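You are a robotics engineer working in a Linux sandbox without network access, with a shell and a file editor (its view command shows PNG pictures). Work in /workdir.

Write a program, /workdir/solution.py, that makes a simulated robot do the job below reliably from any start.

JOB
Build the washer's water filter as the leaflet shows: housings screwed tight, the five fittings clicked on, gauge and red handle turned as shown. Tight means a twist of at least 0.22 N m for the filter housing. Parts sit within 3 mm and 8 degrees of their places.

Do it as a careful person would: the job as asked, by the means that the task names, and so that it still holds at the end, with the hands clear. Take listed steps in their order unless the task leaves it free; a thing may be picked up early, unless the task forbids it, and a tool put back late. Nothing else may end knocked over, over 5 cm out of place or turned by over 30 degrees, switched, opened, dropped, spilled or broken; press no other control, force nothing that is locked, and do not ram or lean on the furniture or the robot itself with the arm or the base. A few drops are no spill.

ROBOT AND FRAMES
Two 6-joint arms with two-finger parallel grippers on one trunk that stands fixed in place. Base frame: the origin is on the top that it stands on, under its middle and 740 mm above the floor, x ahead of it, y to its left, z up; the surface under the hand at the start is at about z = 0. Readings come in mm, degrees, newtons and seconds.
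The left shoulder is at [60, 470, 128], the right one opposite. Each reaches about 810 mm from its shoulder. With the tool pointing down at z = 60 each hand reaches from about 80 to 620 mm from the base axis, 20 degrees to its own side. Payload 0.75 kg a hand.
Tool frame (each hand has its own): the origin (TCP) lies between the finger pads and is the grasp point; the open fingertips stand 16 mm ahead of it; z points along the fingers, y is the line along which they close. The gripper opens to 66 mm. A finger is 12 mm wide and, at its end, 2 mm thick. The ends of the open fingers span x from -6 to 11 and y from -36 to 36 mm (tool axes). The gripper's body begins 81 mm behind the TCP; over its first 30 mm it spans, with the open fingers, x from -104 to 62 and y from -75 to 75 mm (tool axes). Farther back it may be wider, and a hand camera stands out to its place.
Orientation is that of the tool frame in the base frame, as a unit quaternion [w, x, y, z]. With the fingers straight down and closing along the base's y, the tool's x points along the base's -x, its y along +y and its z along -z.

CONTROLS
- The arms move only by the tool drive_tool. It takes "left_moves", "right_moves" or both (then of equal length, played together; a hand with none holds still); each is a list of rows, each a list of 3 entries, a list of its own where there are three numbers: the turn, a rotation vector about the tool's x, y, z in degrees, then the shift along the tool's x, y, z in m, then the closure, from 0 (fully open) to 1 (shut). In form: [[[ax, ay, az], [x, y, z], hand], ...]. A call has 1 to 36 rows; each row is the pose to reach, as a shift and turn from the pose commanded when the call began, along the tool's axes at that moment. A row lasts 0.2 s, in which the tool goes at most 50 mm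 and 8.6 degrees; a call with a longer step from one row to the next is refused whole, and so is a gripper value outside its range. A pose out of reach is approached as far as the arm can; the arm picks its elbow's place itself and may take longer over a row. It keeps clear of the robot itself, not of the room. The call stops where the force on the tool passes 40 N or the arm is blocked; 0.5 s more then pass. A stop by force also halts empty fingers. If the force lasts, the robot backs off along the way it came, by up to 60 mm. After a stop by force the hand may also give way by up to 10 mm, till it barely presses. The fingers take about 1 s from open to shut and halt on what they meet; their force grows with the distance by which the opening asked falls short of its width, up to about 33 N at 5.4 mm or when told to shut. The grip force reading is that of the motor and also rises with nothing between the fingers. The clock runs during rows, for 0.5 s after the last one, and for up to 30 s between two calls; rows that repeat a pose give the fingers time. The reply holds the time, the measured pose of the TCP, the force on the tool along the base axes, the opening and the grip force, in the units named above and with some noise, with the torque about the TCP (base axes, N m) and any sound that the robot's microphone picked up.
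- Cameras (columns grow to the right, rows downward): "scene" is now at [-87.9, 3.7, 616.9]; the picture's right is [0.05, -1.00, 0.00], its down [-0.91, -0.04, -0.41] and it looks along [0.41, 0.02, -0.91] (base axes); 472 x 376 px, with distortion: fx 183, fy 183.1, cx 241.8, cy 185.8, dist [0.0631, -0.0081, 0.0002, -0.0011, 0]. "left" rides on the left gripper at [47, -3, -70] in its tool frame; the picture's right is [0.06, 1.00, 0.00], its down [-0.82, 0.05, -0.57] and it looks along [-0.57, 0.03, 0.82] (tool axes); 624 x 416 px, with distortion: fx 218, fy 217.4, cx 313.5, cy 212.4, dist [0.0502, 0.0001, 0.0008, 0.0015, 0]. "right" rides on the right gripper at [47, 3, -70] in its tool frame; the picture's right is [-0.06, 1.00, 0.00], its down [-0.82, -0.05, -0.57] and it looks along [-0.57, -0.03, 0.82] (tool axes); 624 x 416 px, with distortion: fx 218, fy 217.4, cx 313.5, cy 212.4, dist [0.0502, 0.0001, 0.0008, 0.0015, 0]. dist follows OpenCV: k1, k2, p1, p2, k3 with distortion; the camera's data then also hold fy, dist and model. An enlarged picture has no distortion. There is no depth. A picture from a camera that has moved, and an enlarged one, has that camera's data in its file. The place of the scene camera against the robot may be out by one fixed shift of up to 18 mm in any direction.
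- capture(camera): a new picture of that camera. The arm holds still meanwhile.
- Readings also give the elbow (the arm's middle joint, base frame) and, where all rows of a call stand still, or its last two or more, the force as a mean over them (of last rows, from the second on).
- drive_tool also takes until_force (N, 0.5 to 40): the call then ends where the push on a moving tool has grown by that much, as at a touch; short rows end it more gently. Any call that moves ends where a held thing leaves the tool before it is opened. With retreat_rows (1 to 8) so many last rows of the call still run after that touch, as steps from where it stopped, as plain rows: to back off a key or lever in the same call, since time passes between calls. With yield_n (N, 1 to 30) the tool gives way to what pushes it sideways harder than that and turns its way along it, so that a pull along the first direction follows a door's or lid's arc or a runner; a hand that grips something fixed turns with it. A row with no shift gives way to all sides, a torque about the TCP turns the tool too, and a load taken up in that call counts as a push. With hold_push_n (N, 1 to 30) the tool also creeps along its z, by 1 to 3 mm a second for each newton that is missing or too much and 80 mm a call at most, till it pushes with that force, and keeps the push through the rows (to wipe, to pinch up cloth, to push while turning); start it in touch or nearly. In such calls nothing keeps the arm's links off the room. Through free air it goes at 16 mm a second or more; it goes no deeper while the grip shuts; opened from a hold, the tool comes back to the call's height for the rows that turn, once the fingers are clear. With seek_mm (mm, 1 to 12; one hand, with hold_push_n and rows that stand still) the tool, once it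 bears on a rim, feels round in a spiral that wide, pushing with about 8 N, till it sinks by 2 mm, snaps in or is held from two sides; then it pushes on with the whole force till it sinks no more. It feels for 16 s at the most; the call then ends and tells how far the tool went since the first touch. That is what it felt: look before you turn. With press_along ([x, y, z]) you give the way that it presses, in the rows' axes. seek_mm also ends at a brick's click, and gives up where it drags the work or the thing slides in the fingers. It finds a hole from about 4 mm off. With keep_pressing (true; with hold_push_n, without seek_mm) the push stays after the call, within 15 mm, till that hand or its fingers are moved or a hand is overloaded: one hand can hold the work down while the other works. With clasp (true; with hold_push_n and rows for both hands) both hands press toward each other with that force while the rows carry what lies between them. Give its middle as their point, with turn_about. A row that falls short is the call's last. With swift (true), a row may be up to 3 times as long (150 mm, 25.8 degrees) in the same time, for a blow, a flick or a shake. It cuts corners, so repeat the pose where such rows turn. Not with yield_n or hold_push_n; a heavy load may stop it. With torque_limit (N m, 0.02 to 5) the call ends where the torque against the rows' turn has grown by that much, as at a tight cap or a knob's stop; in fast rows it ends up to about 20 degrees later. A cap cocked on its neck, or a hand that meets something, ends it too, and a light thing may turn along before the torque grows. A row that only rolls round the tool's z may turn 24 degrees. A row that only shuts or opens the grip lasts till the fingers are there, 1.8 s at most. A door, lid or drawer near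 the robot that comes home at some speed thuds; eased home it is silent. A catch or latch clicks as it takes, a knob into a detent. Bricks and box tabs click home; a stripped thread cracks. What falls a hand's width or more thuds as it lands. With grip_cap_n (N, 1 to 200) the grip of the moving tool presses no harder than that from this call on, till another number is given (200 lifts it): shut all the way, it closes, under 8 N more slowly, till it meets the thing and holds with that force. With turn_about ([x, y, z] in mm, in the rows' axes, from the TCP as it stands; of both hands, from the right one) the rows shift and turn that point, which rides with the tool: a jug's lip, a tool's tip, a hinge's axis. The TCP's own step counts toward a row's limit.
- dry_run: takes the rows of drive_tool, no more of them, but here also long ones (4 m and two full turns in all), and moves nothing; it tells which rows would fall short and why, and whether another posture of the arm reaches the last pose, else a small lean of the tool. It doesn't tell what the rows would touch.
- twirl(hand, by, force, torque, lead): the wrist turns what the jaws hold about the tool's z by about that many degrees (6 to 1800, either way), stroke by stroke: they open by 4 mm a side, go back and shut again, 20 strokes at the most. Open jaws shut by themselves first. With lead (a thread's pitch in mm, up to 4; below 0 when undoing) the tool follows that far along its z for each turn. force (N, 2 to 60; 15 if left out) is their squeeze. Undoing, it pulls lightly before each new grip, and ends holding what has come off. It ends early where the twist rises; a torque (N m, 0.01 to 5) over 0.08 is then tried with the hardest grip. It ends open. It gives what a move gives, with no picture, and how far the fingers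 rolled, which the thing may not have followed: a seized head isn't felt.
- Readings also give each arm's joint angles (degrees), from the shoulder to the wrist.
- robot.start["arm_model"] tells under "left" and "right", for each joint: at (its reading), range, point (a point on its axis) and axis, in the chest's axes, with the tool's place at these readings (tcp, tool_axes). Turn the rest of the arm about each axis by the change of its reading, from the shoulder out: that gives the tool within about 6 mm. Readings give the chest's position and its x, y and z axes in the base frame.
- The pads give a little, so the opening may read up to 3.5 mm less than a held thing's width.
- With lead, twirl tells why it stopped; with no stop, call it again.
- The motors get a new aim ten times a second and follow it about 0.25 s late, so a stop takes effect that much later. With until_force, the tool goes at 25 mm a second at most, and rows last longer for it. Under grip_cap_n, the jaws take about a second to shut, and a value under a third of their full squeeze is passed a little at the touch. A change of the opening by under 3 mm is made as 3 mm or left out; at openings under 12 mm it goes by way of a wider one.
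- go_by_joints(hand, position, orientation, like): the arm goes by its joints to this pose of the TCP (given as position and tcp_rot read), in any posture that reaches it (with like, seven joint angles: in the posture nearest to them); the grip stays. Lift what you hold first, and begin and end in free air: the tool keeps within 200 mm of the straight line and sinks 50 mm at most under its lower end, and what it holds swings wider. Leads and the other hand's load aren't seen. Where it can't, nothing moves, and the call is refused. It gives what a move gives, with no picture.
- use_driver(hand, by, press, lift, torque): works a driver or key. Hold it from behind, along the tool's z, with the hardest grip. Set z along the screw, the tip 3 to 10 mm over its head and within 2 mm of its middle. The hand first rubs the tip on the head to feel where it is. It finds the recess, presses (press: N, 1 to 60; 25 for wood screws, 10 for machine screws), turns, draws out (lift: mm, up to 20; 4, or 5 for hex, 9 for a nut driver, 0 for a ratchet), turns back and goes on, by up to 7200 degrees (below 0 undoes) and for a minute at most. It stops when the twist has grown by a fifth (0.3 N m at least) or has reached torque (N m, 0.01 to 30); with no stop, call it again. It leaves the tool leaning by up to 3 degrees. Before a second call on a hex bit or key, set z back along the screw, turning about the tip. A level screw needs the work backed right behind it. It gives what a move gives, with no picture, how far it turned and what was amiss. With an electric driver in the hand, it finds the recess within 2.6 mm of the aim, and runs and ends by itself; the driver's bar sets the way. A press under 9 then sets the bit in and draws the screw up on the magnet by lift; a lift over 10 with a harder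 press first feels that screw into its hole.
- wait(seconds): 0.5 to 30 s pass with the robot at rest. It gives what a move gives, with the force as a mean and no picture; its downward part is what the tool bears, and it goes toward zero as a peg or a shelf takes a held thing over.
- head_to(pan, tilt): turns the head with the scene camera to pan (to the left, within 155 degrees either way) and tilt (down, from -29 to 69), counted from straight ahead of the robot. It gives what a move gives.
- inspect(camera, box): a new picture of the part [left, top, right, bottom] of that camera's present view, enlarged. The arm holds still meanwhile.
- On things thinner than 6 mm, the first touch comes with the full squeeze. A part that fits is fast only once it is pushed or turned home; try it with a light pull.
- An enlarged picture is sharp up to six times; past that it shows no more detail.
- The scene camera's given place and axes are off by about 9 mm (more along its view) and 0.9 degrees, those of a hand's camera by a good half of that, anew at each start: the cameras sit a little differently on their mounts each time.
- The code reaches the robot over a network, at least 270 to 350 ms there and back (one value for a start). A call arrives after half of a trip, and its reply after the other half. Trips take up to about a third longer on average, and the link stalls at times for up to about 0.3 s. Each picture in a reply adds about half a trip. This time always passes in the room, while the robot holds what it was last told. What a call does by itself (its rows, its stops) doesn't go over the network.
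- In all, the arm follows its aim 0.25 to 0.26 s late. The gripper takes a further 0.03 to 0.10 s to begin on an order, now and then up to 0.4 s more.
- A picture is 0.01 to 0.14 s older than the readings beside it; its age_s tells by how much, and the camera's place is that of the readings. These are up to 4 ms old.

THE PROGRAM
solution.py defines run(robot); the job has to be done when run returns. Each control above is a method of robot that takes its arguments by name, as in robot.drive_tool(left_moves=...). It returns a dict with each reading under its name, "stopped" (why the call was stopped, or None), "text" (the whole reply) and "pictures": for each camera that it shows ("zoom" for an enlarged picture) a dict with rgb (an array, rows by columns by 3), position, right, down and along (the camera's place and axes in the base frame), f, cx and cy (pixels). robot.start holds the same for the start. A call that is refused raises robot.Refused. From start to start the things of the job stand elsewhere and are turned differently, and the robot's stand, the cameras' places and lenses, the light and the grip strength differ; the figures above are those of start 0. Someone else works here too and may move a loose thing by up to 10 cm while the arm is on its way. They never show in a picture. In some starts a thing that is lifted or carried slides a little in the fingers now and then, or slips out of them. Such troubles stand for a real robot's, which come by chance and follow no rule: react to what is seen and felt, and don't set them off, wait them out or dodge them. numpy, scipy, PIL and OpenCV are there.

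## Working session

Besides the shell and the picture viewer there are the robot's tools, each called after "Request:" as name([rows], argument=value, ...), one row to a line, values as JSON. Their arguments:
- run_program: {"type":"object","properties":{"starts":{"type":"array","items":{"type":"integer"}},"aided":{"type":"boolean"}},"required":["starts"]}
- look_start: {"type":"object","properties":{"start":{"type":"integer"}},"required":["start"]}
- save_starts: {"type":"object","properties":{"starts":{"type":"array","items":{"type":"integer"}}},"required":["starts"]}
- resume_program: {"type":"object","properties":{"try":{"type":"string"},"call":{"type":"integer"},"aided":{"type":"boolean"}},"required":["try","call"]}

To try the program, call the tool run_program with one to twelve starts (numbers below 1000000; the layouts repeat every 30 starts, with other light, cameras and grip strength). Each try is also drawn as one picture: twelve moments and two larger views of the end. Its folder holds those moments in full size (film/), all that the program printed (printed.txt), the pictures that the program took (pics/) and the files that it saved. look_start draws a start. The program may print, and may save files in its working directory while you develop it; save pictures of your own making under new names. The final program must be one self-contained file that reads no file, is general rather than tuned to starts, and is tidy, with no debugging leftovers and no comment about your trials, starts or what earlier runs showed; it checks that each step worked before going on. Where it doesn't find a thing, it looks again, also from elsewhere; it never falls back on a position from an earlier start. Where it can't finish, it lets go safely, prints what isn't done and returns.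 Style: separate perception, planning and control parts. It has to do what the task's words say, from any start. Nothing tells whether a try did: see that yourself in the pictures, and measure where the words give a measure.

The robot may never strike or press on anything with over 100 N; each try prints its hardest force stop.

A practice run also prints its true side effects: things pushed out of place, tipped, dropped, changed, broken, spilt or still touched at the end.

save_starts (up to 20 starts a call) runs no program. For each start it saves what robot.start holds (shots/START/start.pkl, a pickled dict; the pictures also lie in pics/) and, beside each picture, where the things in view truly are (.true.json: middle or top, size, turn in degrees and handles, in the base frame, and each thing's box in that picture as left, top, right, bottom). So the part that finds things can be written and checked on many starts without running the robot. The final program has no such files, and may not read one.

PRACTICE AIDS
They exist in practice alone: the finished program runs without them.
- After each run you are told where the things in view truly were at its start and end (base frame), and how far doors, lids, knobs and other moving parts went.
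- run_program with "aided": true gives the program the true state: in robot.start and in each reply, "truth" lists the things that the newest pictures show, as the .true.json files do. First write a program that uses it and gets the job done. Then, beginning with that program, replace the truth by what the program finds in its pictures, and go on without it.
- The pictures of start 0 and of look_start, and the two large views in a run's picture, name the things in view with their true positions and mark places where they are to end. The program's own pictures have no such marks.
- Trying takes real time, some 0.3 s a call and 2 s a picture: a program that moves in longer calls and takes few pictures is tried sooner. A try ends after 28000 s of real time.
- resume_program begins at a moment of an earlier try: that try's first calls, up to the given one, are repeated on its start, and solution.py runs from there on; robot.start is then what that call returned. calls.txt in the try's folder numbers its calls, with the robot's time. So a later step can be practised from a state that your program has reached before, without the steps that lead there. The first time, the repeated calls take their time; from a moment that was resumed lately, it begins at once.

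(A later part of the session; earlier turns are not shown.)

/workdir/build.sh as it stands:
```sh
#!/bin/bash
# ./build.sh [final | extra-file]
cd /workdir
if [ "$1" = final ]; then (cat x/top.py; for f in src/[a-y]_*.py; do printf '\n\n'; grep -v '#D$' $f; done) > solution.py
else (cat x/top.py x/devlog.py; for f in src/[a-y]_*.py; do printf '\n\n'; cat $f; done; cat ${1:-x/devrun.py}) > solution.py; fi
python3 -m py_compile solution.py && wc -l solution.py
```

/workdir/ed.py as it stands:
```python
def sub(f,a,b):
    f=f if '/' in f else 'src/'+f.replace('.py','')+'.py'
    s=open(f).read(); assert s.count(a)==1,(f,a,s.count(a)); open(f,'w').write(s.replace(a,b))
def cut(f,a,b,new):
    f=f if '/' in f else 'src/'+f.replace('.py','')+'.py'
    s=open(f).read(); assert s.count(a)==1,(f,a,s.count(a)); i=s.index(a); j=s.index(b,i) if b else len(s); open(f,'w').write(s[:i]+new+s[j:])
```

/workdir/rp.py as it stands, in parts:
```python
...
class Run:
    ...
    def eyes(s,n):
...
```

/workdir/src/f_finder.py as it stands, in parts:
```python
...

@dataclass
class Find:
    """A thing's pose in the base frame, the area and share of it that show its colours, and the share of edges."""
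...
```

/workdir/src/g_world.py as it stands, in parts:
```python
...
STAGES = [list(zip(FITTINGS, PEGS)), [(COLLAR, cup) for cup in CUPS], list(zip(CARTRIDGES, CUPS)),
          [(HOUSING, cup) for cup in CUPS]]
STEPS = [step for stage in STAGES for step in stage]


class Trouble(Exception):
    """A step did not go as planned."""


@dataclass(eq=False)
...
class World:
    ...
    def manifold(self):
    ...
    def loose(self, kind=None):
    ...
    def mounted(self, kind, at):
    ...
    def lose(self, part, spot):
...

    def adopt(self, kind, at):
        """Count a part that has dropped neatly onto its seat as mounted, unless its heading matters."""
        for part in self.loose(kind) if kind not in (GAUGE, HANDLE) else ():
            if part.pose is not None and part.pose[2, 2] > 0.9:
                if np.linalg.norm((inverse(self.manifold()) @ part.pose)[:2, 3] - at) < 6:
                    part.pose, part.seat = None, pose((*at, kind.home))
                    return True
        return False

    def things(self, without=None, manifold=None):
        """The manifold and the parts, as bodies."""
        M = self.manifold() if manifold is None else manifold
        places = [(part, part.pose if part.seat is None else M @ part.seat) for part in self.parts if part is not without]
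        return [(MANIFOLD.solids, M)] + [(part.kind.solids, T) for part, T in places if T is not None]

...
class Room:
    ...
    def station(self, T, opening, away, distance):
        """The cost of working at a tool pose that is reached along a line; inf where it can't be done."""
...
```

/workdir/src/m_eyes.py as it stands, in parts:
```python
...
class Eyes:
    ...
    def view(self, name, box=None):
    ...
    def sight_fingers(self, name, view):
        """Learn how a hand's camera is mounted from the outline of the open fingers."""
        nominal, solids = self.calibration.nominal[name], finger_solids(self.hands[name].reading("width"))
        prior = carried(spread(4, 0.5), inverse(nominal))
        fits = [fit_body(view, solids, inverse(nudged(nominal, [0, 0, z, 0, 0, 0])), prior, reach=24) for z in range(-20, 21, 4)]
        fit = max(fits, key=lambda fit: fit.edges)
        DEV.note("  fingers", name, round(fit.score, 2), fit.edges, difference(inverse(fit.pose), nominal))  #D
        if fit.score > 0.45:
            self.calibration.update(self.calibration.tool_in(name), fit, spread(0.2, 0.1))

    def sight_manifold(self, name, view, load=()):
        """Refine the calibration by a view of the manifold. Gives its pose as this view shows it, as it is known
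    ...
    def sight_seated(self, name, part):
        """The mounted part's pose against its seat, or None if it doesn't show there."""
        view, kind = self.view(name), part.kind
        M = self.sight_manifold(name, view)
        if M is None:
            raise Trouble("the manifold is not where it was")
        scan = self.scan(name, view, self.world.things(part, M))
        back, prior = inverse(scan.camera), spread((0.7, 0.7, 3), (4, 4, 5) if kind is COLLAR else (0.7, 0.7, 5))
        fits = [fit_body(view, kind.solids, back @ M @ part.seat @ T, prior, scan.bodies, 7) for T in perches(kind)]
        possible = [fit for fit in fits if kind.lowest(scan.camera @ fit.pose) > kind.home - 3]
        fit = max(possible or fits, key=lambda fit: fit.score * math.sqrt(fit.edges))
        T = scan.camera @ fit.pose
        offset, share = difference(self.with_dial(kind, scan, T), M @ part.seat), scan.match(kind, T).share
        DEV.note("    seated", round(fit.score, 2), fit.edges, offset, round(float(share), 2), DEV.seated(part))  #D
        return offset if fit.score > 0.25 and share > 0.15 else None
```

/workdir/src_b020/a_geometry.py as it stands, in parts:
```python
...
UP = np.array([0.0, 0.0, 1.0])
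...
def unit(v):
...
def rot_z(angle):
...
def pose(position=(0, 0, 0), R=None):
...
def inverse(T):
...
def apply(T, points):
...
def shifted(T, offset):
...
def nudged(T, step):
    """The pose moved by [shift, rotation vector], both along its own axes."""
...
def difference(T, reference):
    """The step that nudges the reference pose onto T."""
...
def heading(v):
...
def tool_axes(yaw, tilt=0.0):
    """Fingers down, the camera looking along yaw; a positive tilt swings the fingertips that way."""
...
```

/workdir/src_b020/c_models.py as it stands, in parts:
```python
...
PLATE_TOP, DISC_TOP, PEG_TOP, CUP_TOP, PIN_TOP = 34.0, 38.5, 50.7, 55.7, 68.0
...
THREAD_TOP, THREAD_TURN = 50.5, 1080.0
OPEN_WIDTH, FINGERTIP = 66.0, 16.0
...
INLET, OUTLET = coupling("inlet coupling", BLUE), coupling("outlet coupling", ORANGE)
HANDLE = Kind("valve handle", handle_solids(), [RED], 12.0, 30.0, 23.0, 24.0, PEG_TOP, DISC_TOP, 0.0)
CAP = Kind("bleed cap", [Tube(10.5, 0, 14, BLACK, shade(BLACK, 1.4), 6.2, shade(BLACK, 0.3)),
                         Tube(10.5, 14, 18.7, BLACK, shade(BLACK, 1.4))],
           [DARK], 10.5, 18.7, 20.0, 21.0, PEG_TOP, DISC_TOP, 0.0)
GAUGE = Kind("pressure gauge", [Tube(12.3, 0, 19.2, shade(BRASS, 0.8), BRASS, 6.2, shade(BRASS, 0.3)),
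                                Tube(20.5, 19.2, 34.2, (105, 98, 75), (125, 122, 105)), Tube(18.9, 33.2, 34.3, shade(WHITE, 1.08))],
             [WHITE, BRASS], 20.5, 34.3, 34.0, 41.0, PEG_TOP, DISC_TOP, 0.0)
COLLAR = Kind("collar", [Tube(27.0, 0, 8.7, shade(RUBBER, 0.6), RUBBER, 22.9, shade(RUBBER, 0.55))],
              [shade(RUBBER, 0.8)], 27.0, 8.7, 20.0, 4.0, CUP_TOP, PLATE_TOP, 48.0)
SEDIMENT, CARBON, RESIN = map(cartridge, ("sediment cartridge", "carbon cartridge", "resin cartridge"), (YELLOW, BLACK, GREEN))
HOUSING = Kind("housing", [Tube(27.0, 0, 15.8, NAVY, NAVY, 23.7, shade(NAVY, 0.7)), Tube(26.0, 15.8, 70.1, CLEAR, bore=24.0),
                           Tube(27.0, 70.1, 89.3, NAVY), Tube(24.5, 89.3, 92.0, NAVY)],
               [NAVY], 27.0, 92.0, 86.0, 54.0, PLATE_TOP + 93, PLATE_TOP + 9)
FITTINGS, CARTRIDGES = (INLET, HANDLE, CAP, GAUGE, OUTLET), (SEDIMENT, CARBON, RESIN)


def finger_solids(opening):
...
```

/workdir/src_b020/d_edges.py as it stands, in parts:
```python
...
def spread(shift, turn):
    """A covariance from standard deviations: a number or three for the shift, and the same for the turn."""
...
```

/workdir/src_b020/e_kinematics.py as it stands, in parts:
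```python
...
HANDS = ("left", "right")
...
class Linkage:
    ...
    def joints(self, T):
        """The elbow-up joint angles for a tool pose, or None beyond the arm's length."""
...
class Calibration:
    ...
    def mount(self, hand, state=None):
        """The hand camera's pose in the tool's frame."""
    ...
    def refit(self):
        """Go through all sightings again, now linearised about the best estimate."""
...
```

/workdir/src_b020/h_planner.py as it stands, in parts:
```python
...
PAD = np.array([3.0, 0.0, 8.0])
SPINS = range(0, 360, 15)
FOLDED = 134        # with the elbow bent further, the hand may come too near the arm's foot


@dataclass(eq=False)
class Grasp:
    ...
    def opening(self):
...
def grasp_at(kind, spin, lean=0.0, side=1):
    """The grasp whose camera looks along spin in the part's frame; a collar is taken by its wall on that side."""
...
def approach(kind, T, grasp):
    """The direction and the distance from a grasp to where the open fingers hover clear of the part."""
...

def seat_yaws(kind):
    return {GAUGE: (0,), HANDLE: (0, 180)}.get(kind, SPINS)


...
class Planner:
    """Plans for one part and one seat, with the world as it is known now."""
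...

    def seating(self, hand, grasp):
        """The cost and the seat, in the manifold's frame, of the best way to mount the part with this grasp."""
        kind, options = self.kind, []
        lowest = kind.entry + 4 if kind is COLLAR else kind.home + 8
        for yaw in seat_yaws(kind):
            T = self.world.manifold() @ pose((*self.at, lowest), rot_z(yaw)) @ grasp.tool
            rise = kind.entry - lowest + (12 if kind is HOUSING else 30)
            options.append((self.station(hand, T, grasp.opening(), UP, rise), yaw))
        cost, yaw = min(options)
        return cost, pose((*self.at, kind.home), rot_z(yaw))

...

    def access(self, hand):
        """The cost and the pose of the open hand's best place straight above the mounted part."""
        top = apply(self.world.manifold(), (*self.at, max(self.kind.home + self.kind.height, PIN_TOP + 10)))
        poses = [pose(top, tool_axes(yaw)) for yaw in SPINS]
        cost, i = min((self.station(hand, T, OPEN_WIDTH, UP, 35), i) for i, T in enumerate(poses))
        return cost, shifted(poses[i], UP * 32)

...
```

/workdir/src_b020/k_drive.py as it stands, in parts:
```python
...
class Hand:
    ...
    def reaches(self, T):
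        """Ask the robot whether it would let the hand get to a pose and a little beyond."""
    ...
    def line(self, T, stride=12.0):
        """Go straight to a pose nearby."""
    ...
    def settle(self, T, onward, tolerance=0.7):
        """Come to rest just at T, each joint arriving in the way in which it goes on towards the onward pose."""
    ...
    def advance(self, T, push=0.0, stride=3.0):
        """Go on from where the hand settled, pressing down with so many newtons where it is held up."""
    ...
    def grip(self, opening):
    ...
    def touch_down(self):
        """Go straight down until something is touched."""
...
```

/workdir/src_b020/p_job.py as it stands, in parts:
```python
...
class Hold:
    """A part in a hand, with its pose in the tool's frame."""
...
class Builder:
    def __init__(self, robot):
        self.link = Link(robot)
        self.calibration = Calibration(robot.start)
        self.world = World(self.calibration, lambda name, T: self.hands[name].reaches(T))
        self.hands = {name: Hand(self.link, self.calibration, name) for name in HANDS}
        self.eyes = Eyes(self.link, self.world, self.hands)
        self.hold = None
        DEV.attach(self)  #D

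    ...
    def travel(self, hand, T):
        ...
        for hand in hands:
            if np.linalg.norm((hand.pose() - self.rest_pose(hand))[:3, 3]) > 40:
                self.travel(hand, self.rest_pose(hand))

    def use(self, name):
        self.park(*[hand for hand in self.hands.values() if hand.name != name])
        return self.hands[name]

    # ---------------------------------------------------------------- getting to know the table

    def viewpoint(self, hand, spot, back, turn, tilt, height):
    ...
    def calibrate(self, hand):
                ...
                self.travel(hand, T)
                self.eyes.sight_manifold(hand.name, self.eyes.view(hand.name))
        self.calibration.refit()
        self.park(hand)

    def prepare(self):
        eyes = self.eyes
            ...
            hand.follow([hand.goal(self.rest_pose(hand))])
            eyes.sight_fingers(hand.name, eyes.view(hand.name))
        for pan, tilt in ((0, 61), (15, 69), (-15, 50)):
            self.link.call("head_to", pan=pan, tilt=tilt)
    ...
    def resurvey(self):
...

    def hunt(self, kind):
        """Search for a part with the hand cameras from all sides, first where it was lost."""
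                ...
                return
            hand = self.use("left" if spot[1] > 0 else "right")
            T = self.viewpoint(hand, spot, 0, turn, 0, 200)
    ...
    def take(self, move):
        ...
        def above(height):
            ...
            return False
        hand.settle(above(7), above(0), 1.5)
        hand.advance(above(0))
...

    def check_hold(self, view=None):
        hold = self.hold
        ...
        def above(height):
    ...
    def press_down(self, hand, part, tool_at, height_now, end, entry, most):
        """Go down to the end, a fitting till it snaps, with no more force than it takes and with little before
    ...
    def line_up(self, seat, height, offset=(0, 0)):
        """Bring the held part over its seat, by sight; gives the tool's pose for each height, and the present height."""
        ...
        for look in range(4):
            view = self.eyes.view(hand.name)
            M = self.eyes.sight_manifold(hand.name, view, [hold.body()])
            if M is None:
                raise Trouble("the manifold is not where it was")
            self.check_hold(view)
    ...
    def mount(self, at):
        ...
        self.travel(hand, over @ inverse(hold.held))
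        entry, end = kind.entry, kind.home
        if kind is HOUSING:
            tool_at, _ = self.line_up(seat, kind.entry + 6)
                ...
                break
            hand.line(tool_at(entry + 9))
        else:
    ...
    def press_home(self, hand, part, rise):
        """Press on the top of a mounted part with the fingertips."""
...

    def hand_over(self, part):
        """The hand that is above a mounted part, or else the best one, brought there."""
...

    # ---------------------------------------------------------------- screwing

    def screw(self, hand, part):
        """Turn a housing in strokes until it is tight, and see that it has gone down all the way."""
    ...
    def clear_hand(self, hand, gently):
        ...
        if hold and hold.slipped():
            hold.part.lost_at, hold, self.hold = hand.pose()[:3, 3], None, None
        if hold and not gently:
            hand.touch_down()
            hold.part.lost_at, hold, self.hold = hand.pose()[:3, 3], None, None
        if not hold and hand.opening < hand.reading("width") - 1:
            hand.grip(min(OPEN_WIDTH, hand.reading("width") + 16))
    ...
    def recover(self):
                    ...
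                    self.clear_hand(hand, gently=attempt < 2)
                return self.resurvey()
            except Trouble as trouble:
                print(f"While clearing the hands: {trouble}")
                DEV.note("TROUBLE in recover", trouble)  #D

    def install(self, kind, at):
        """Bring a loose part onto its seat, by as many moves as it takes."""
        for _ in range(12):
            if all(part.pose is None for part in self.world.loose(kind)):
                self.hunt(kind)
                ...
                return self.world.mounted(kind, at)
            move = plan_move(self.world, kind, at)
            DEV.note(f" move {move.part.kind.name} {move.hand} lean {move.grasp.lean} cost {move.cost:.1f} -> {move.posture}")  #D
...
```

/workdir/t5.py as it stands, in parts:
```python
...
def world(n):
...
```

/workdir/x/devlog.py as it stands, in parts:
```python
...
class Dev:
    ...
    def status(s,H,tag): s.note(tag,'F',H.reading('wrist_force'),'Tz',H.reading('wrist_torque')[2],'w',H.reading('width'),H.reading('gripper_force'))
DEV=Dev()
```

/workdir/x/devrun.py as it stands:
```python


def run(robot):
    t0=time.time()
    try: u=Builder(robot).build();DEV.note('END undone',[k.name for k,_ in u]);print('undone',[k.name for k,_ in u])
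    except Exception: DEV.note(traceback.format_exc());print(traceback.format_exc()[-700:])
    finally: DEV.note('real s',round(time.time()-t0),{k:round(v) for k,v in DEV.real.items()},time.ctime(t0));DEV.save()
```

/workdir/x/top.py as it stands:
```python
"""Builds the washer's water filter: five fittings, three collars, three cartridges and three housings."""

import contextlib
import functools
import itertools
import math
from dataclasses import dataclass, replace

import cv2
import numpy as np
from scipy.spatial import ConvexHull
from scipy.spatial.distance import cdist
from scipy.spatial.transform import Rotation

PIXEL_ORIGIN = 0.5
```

```bash
cd /workdir && cat > e1.py <<'E'
from ed import *
sub('m_eyes','''        return offset if fit.score > 0.25 and share > 0.15 else None
''','''        white_topped = kind is GAUGE or kind in CARTRIDGES
        return offset if fit.score > 0.35 and (share > 0.03 or white_topped) else None
''')
cut('g_world','    def adopt','    def things','''    def adopt(self, part, T):
        """Count a part as mounted if at this pose it is lined up over a free seat of its kind."""
        kind = part.kind
        seats = [pose((*at, kind.home), rot_z(yaw)) for other, at in STEPS for yaw in seat_yaws(kind)
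                 if other is kind and not self.mounted(kind, at)]
        for seat in seats:
            miss = difference(T, self.manifold() @ seat)
            if np.all(np.abs(miss) < (6, 6, kind.entry - kind.home + 30, 25, 25, 8)):
                part.pose, part.seat = None, seat

''')
cut('h_planner','def seat_yaws','@dataclass\nclass Move','')
sub('h_planner','SPINS = range(0, 360, 15)\n','')
sub('g_world','''STEPS = [step for stage in STAGES for step in stage]
''','''STEPS = [step for stage in STAGES for step in stage]
SPINS = range(0, 360, 15)


def seat_yaws(kind):
    return {GAUGE: (0,), HANDLE: (0, 180)}.get(kind, SPINS)
''')
sub('h_planner','''FOLDED = 134        # with the elbow bent further, the hand may come too near the arm's foot
''','''FOLDED = 134        # with the elbow bent further, the hand may come too near the arm's foot
STRETCHED = 48      # with the elbow straighter, the arm is too stiff for fine work
''')
sub('h_planner','''    def seating(self, hand, grasp):''','''    def fine_station(self, hand, T, opening, rise):
        cost = self.station(hand, T, opening, UP, rise)
        return cost + max(0, STRETCHED - self.rooms[hand].arm.joints(T)[2]) if cost < np.inf else cost

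    def seating(self, hand, grasp):''')
sub('h_planner','self.station(hand, T, grasp.opening(), UP, rise), yaw)','self.fine_station(hand, T, grasp.opening(), rise), yaw)')
sub('h_planner','def access(self, hand):','def access(self, hand, yaws=SPINS):')
sub('h_planner','tool_axes(yaw)) for yaw in SPINS]','tool_axes(yaw)) for yaw in yaws]')
sub('h_planner','self.station(hand, T, OPEN_WIDTH, UP, 35), i)','self.fine_station(hand, T, OPEN_WIDTH, 35), i)')

P='p_job'
sub(P,'World(self.calibration, lambda name, T: self.hands[name].reaches(T))','World(self.calibration, self.reaches)')
sub(P,'''    # ---------------------------------------------------------------- getting to know''','''    def reaches(self, name, T):
        return (self.hands[name] if self.hold else self.use(name)).reaches(T)

    # ---------------------------------------------------------------- getting to know''')
sub(P,'''                self.eyes.sight_manifold(hand.name, self.eyes.view(hand.name))
        self.calibration.refit()''','''                view = self.eyes.view(hand.name)
                self.eyes.sight_fingers(hand.name, view)
                self.eyes.sight_manifold(hand.name, view)
        self.calibration.refit()''')
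sub(P,'''            eyes.sight_fingers(hand.name, eyes.view(hand.name))
''','')
cut(P,'    def hunt','            hand = self.use("left" if','''    def hunt(self, kind, everywhere=False):
        """Search for a missing part with the hand cameras from all sides, first where it was lost."""
        missing, spots = len(self.world.missing(kind)), [self.world.lost_at[kind]] if kind in self.world.lost_at else []
        if everywhere:
            spots.append(self.world.manifold()[:3, 3])
            spots += [np.array([x, side * y, 0]) for side in (-1, 1) for x, y in ((450, 130), (420, 420), (60, 180))]
        for spot, (turn, leaning) in itertools.product(spots, ((0, False), (110, False), (-110, False), (30, True))):
            if len(self.world.missing(kind)) < max(missing, 1):
                return
''')
cut(P,'        hand.settle(above(7), above(0), 1.5)','    def check_hold','''        self.pick(hand, part, grasp)
        return True

    def pick(self, hand, part, grasp):
        """From just above a part, close in on it, grip it and lift it."""
        away, distance = approach(part.kind, part.pose, grasp)
        T = part.pose @ grasp.tool
        hand.settle(shifted(T, 7 * away), T, 1.5)
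        hand.advance(T)
        width = hand.grip(0.0)
        DEV.status(hand, "  gripped")  #D
        if not max(grasp.width - 4.5, 1.5) < width < grasp.width + 3:
            raise Trouble(f"the fingers closed to {width} mm on the {part.kind.name}")
        held = inverse(hand.pose()) @ part.pose
        held[1, 3] -= apply(held, apply(grasp.tool, PAD))[1]
        self.hold, part.pose = Hold(hand, part, grasp, held), None
        hand.line(shifted(hand.pose(), away * distance))
        self.check_hold()

''')
cut(P,'        entry, end = kind.entry, kind.home\n','            hand.line(tool_at(entry + 9))','''        entry, end, most = kind.entry, kind.home, 24.0
        if kind is COLLAR:
            entry, end, most = CUP_TOP + 1, CUP_TOP - 2.5, 4.0
        if kind is HOUSING:
            tool_at, _ = self.line_up(seat, entry + 6)
            hand.line(tool_at(CUP_TOP + 10))
            entry, end, most = CUP_TOP, THREAD_TOP, 5.0
        for offset in ((0, 0), (0, 0), (1, 0), (-1, 0), (0, 1), (0, -1)):
            tool_at, height_now = self.line_up(seat, entry + 4, offset)
            if self.press_down(hand, part, tool_at, height_now, end, entry, most) < entry - 2.5:
                break
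''')
cut(P,'    def hand_over','    # ---------------------------------------------------------------- screwing','''    def level_collar(self, part, T):
        """Press a collar that hangs at T down by its high side; if that side lies on the rim, set it on anew."""
        at, uphill = tuple(part.seat[:2, 3]), unit(UP - T[2, 2] * T[:3, 2])
        hand = self.hover(part, (heading(uphill) + 90, heading(uphill) - 90))
        wall = apply(T, UP * COLLAR.height / 2) + 25 * uphill
        if wall[2] < CUP_TOP + 2:
            return self.press_home(hand, part, T[2, 3] - COLLAR.home)
        across = hand.pose()[:3, 1]
        grasp = grasp_at(COLLAR, heading(across) - 90, side=-np.sign(across @ uphill))
        part.seat, part.pose = None, pose(wall - 25 * unit(uphill * [1, 1, 0]) - UP * COLLAR.height / 2)
        hand.opening = 13.0
        hand.line(shifted(part.pose @ grasp.tool, UP * 18))
        self.pick(hand, part, grasp)
        self.mount(at)

    def hover(self, part, yaws=SPINS):
        """Bring the best hand above a mounted part, with one of these headings."""
        planner = Planner(self.world, part, tuple(part.seat[:2, 3]))
        name = min(HANDS, key=lambda name: planner.access(name, yaws)[0])
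        cost, T = planner.access(name, yaws)
        if cost == np.inf:
            raise Trouble(f"neither hand gets above the {part.kind.name}")
        hand = self.use(name)
        hand.opening = OPEN_WIDTH
        self.travel(hand, T)
        return hand

    def hand_above(self, part):
        spot = (self.world.manifold() @ part.seat)[:2, 3]
        near = [hand for hand in self.hands.values() if np.linalg.norm(hand.pose()[:2, 3] - spot) < 45]
        return near[0] if near else self.hover(part)

    def finish(self, part):
        """See that a mounted part is home, and help it there."""
        kind, at = part.kind, tuple(part.seat[:2, 3])
        for attempt in range(5):
            hand = self.hand_above(part)
            offset = self.eyes.sight_seated(hand.name, part)
            if part.snapped:
                return
            if offset is None:
                self.world.lose(part, hand.pose()[:3, 3])
                raise Trouble(f"the {kind.name} is not on its seat")
            T = nudged(self.world.manifold() @ part.seat, offset)
            if kind is HOUSING:
                return self.screw(hand, part)
            if kind is COLLAR and offset[2] < 3.0 or kind in CARTRIDGES and offset[2] < (2.0 if attempt else 1.3):
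                return
            if kind is COLLAR:
                self.level_collar(part, T)
            elif kind in (GAUGE, HANDLE) and abs(offset[5]) > 8:
                part.pose, part.seat = T, None
                self.install(kind, at)
            else:
                self.press_home(hand, part, offset[2])
        raise Trouble(f"the {kind.name} does not go home")

''')
sub(P,'''            hold.part.lost_at, hold, self.hold = hand.pose()[:3, 3], None, None
        if hold and not gently:
            hand.touch_down()
            hold.part.lost_at, hold, self.hold = hand.pose()[:3, 3], None, None
''','''            self.world.lose(hold.part, hand.pose()[:3, 3])
            self.world.adopt(hold.part, hold.pose())
            hold = self.hold = None
        if hold and not gently:
            hand.touch_down()
            self.world.lose(hold.part, hand.pose()[:3, 3])
            hold = self.hold = None
''')
sub(P,'''                return self.resurvey()
''','''                self.resurvey()
                for kind in list(self.world.lost_at):
                    self.hunt(kind)
                return
''')
cut(P,'            if all(part.pose is None for part in self.world.loose(kind)):','            move = plan_move','''            if self.world.missing(kind) == self.world.loose(kind):
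                self.hunt(kind, everywhere=True)
            for part in self.world.loose(kind):
                if part.pose is not None:
                    self.world.adopt(part, part.pose)
            if self.world.mounted(kind, at):
                return self.world.mounted(kind, at)
''')
E
python3 e1.py && ./build.sh && python3 lint.py | grep -v unused
```

```text
2292 solution.py
long lines [356, 930, 1183, 1861, 2175]
```

```bash
cd /workdir && cat > e1.py <<'E'
from ed import *
sub('g_world','25, 25, 8)):','25, 25, 6 if kind in HEADED else 10)):')
sub('c_models','''FITTINGS, CARTRIDGES = (INLET, HANDLE, CAP, GAUGE, OUTLET), (SEDIMENT, CARBON, RESIN)
''','''FITTINGS, CARTRIDGES = (INLET, HANDLE, CAP, GAUGE, OUTLET), (SEDIMENT, CARBON, RESIN)
HEADED = (HANDLE, GAUGE)        # the parts that have to be turned as the leaflet shows
''')
sub('p_job','elif kind in (GAUGE, HANDLE) and abs(offset[5]) > 8:','elif kind in HEADED and abs(offset[5]) > 6:')
sub('m_eyes','fit, spread(0.2, 0.1))','fit, spread(0.3, 0.25))')
E
python3 e1.py && ./build.sh && python3 lint.py | grep -v unused
```

```text
2293 solution.py
long lines [356, 931, 1184, 1862, 2176]
```

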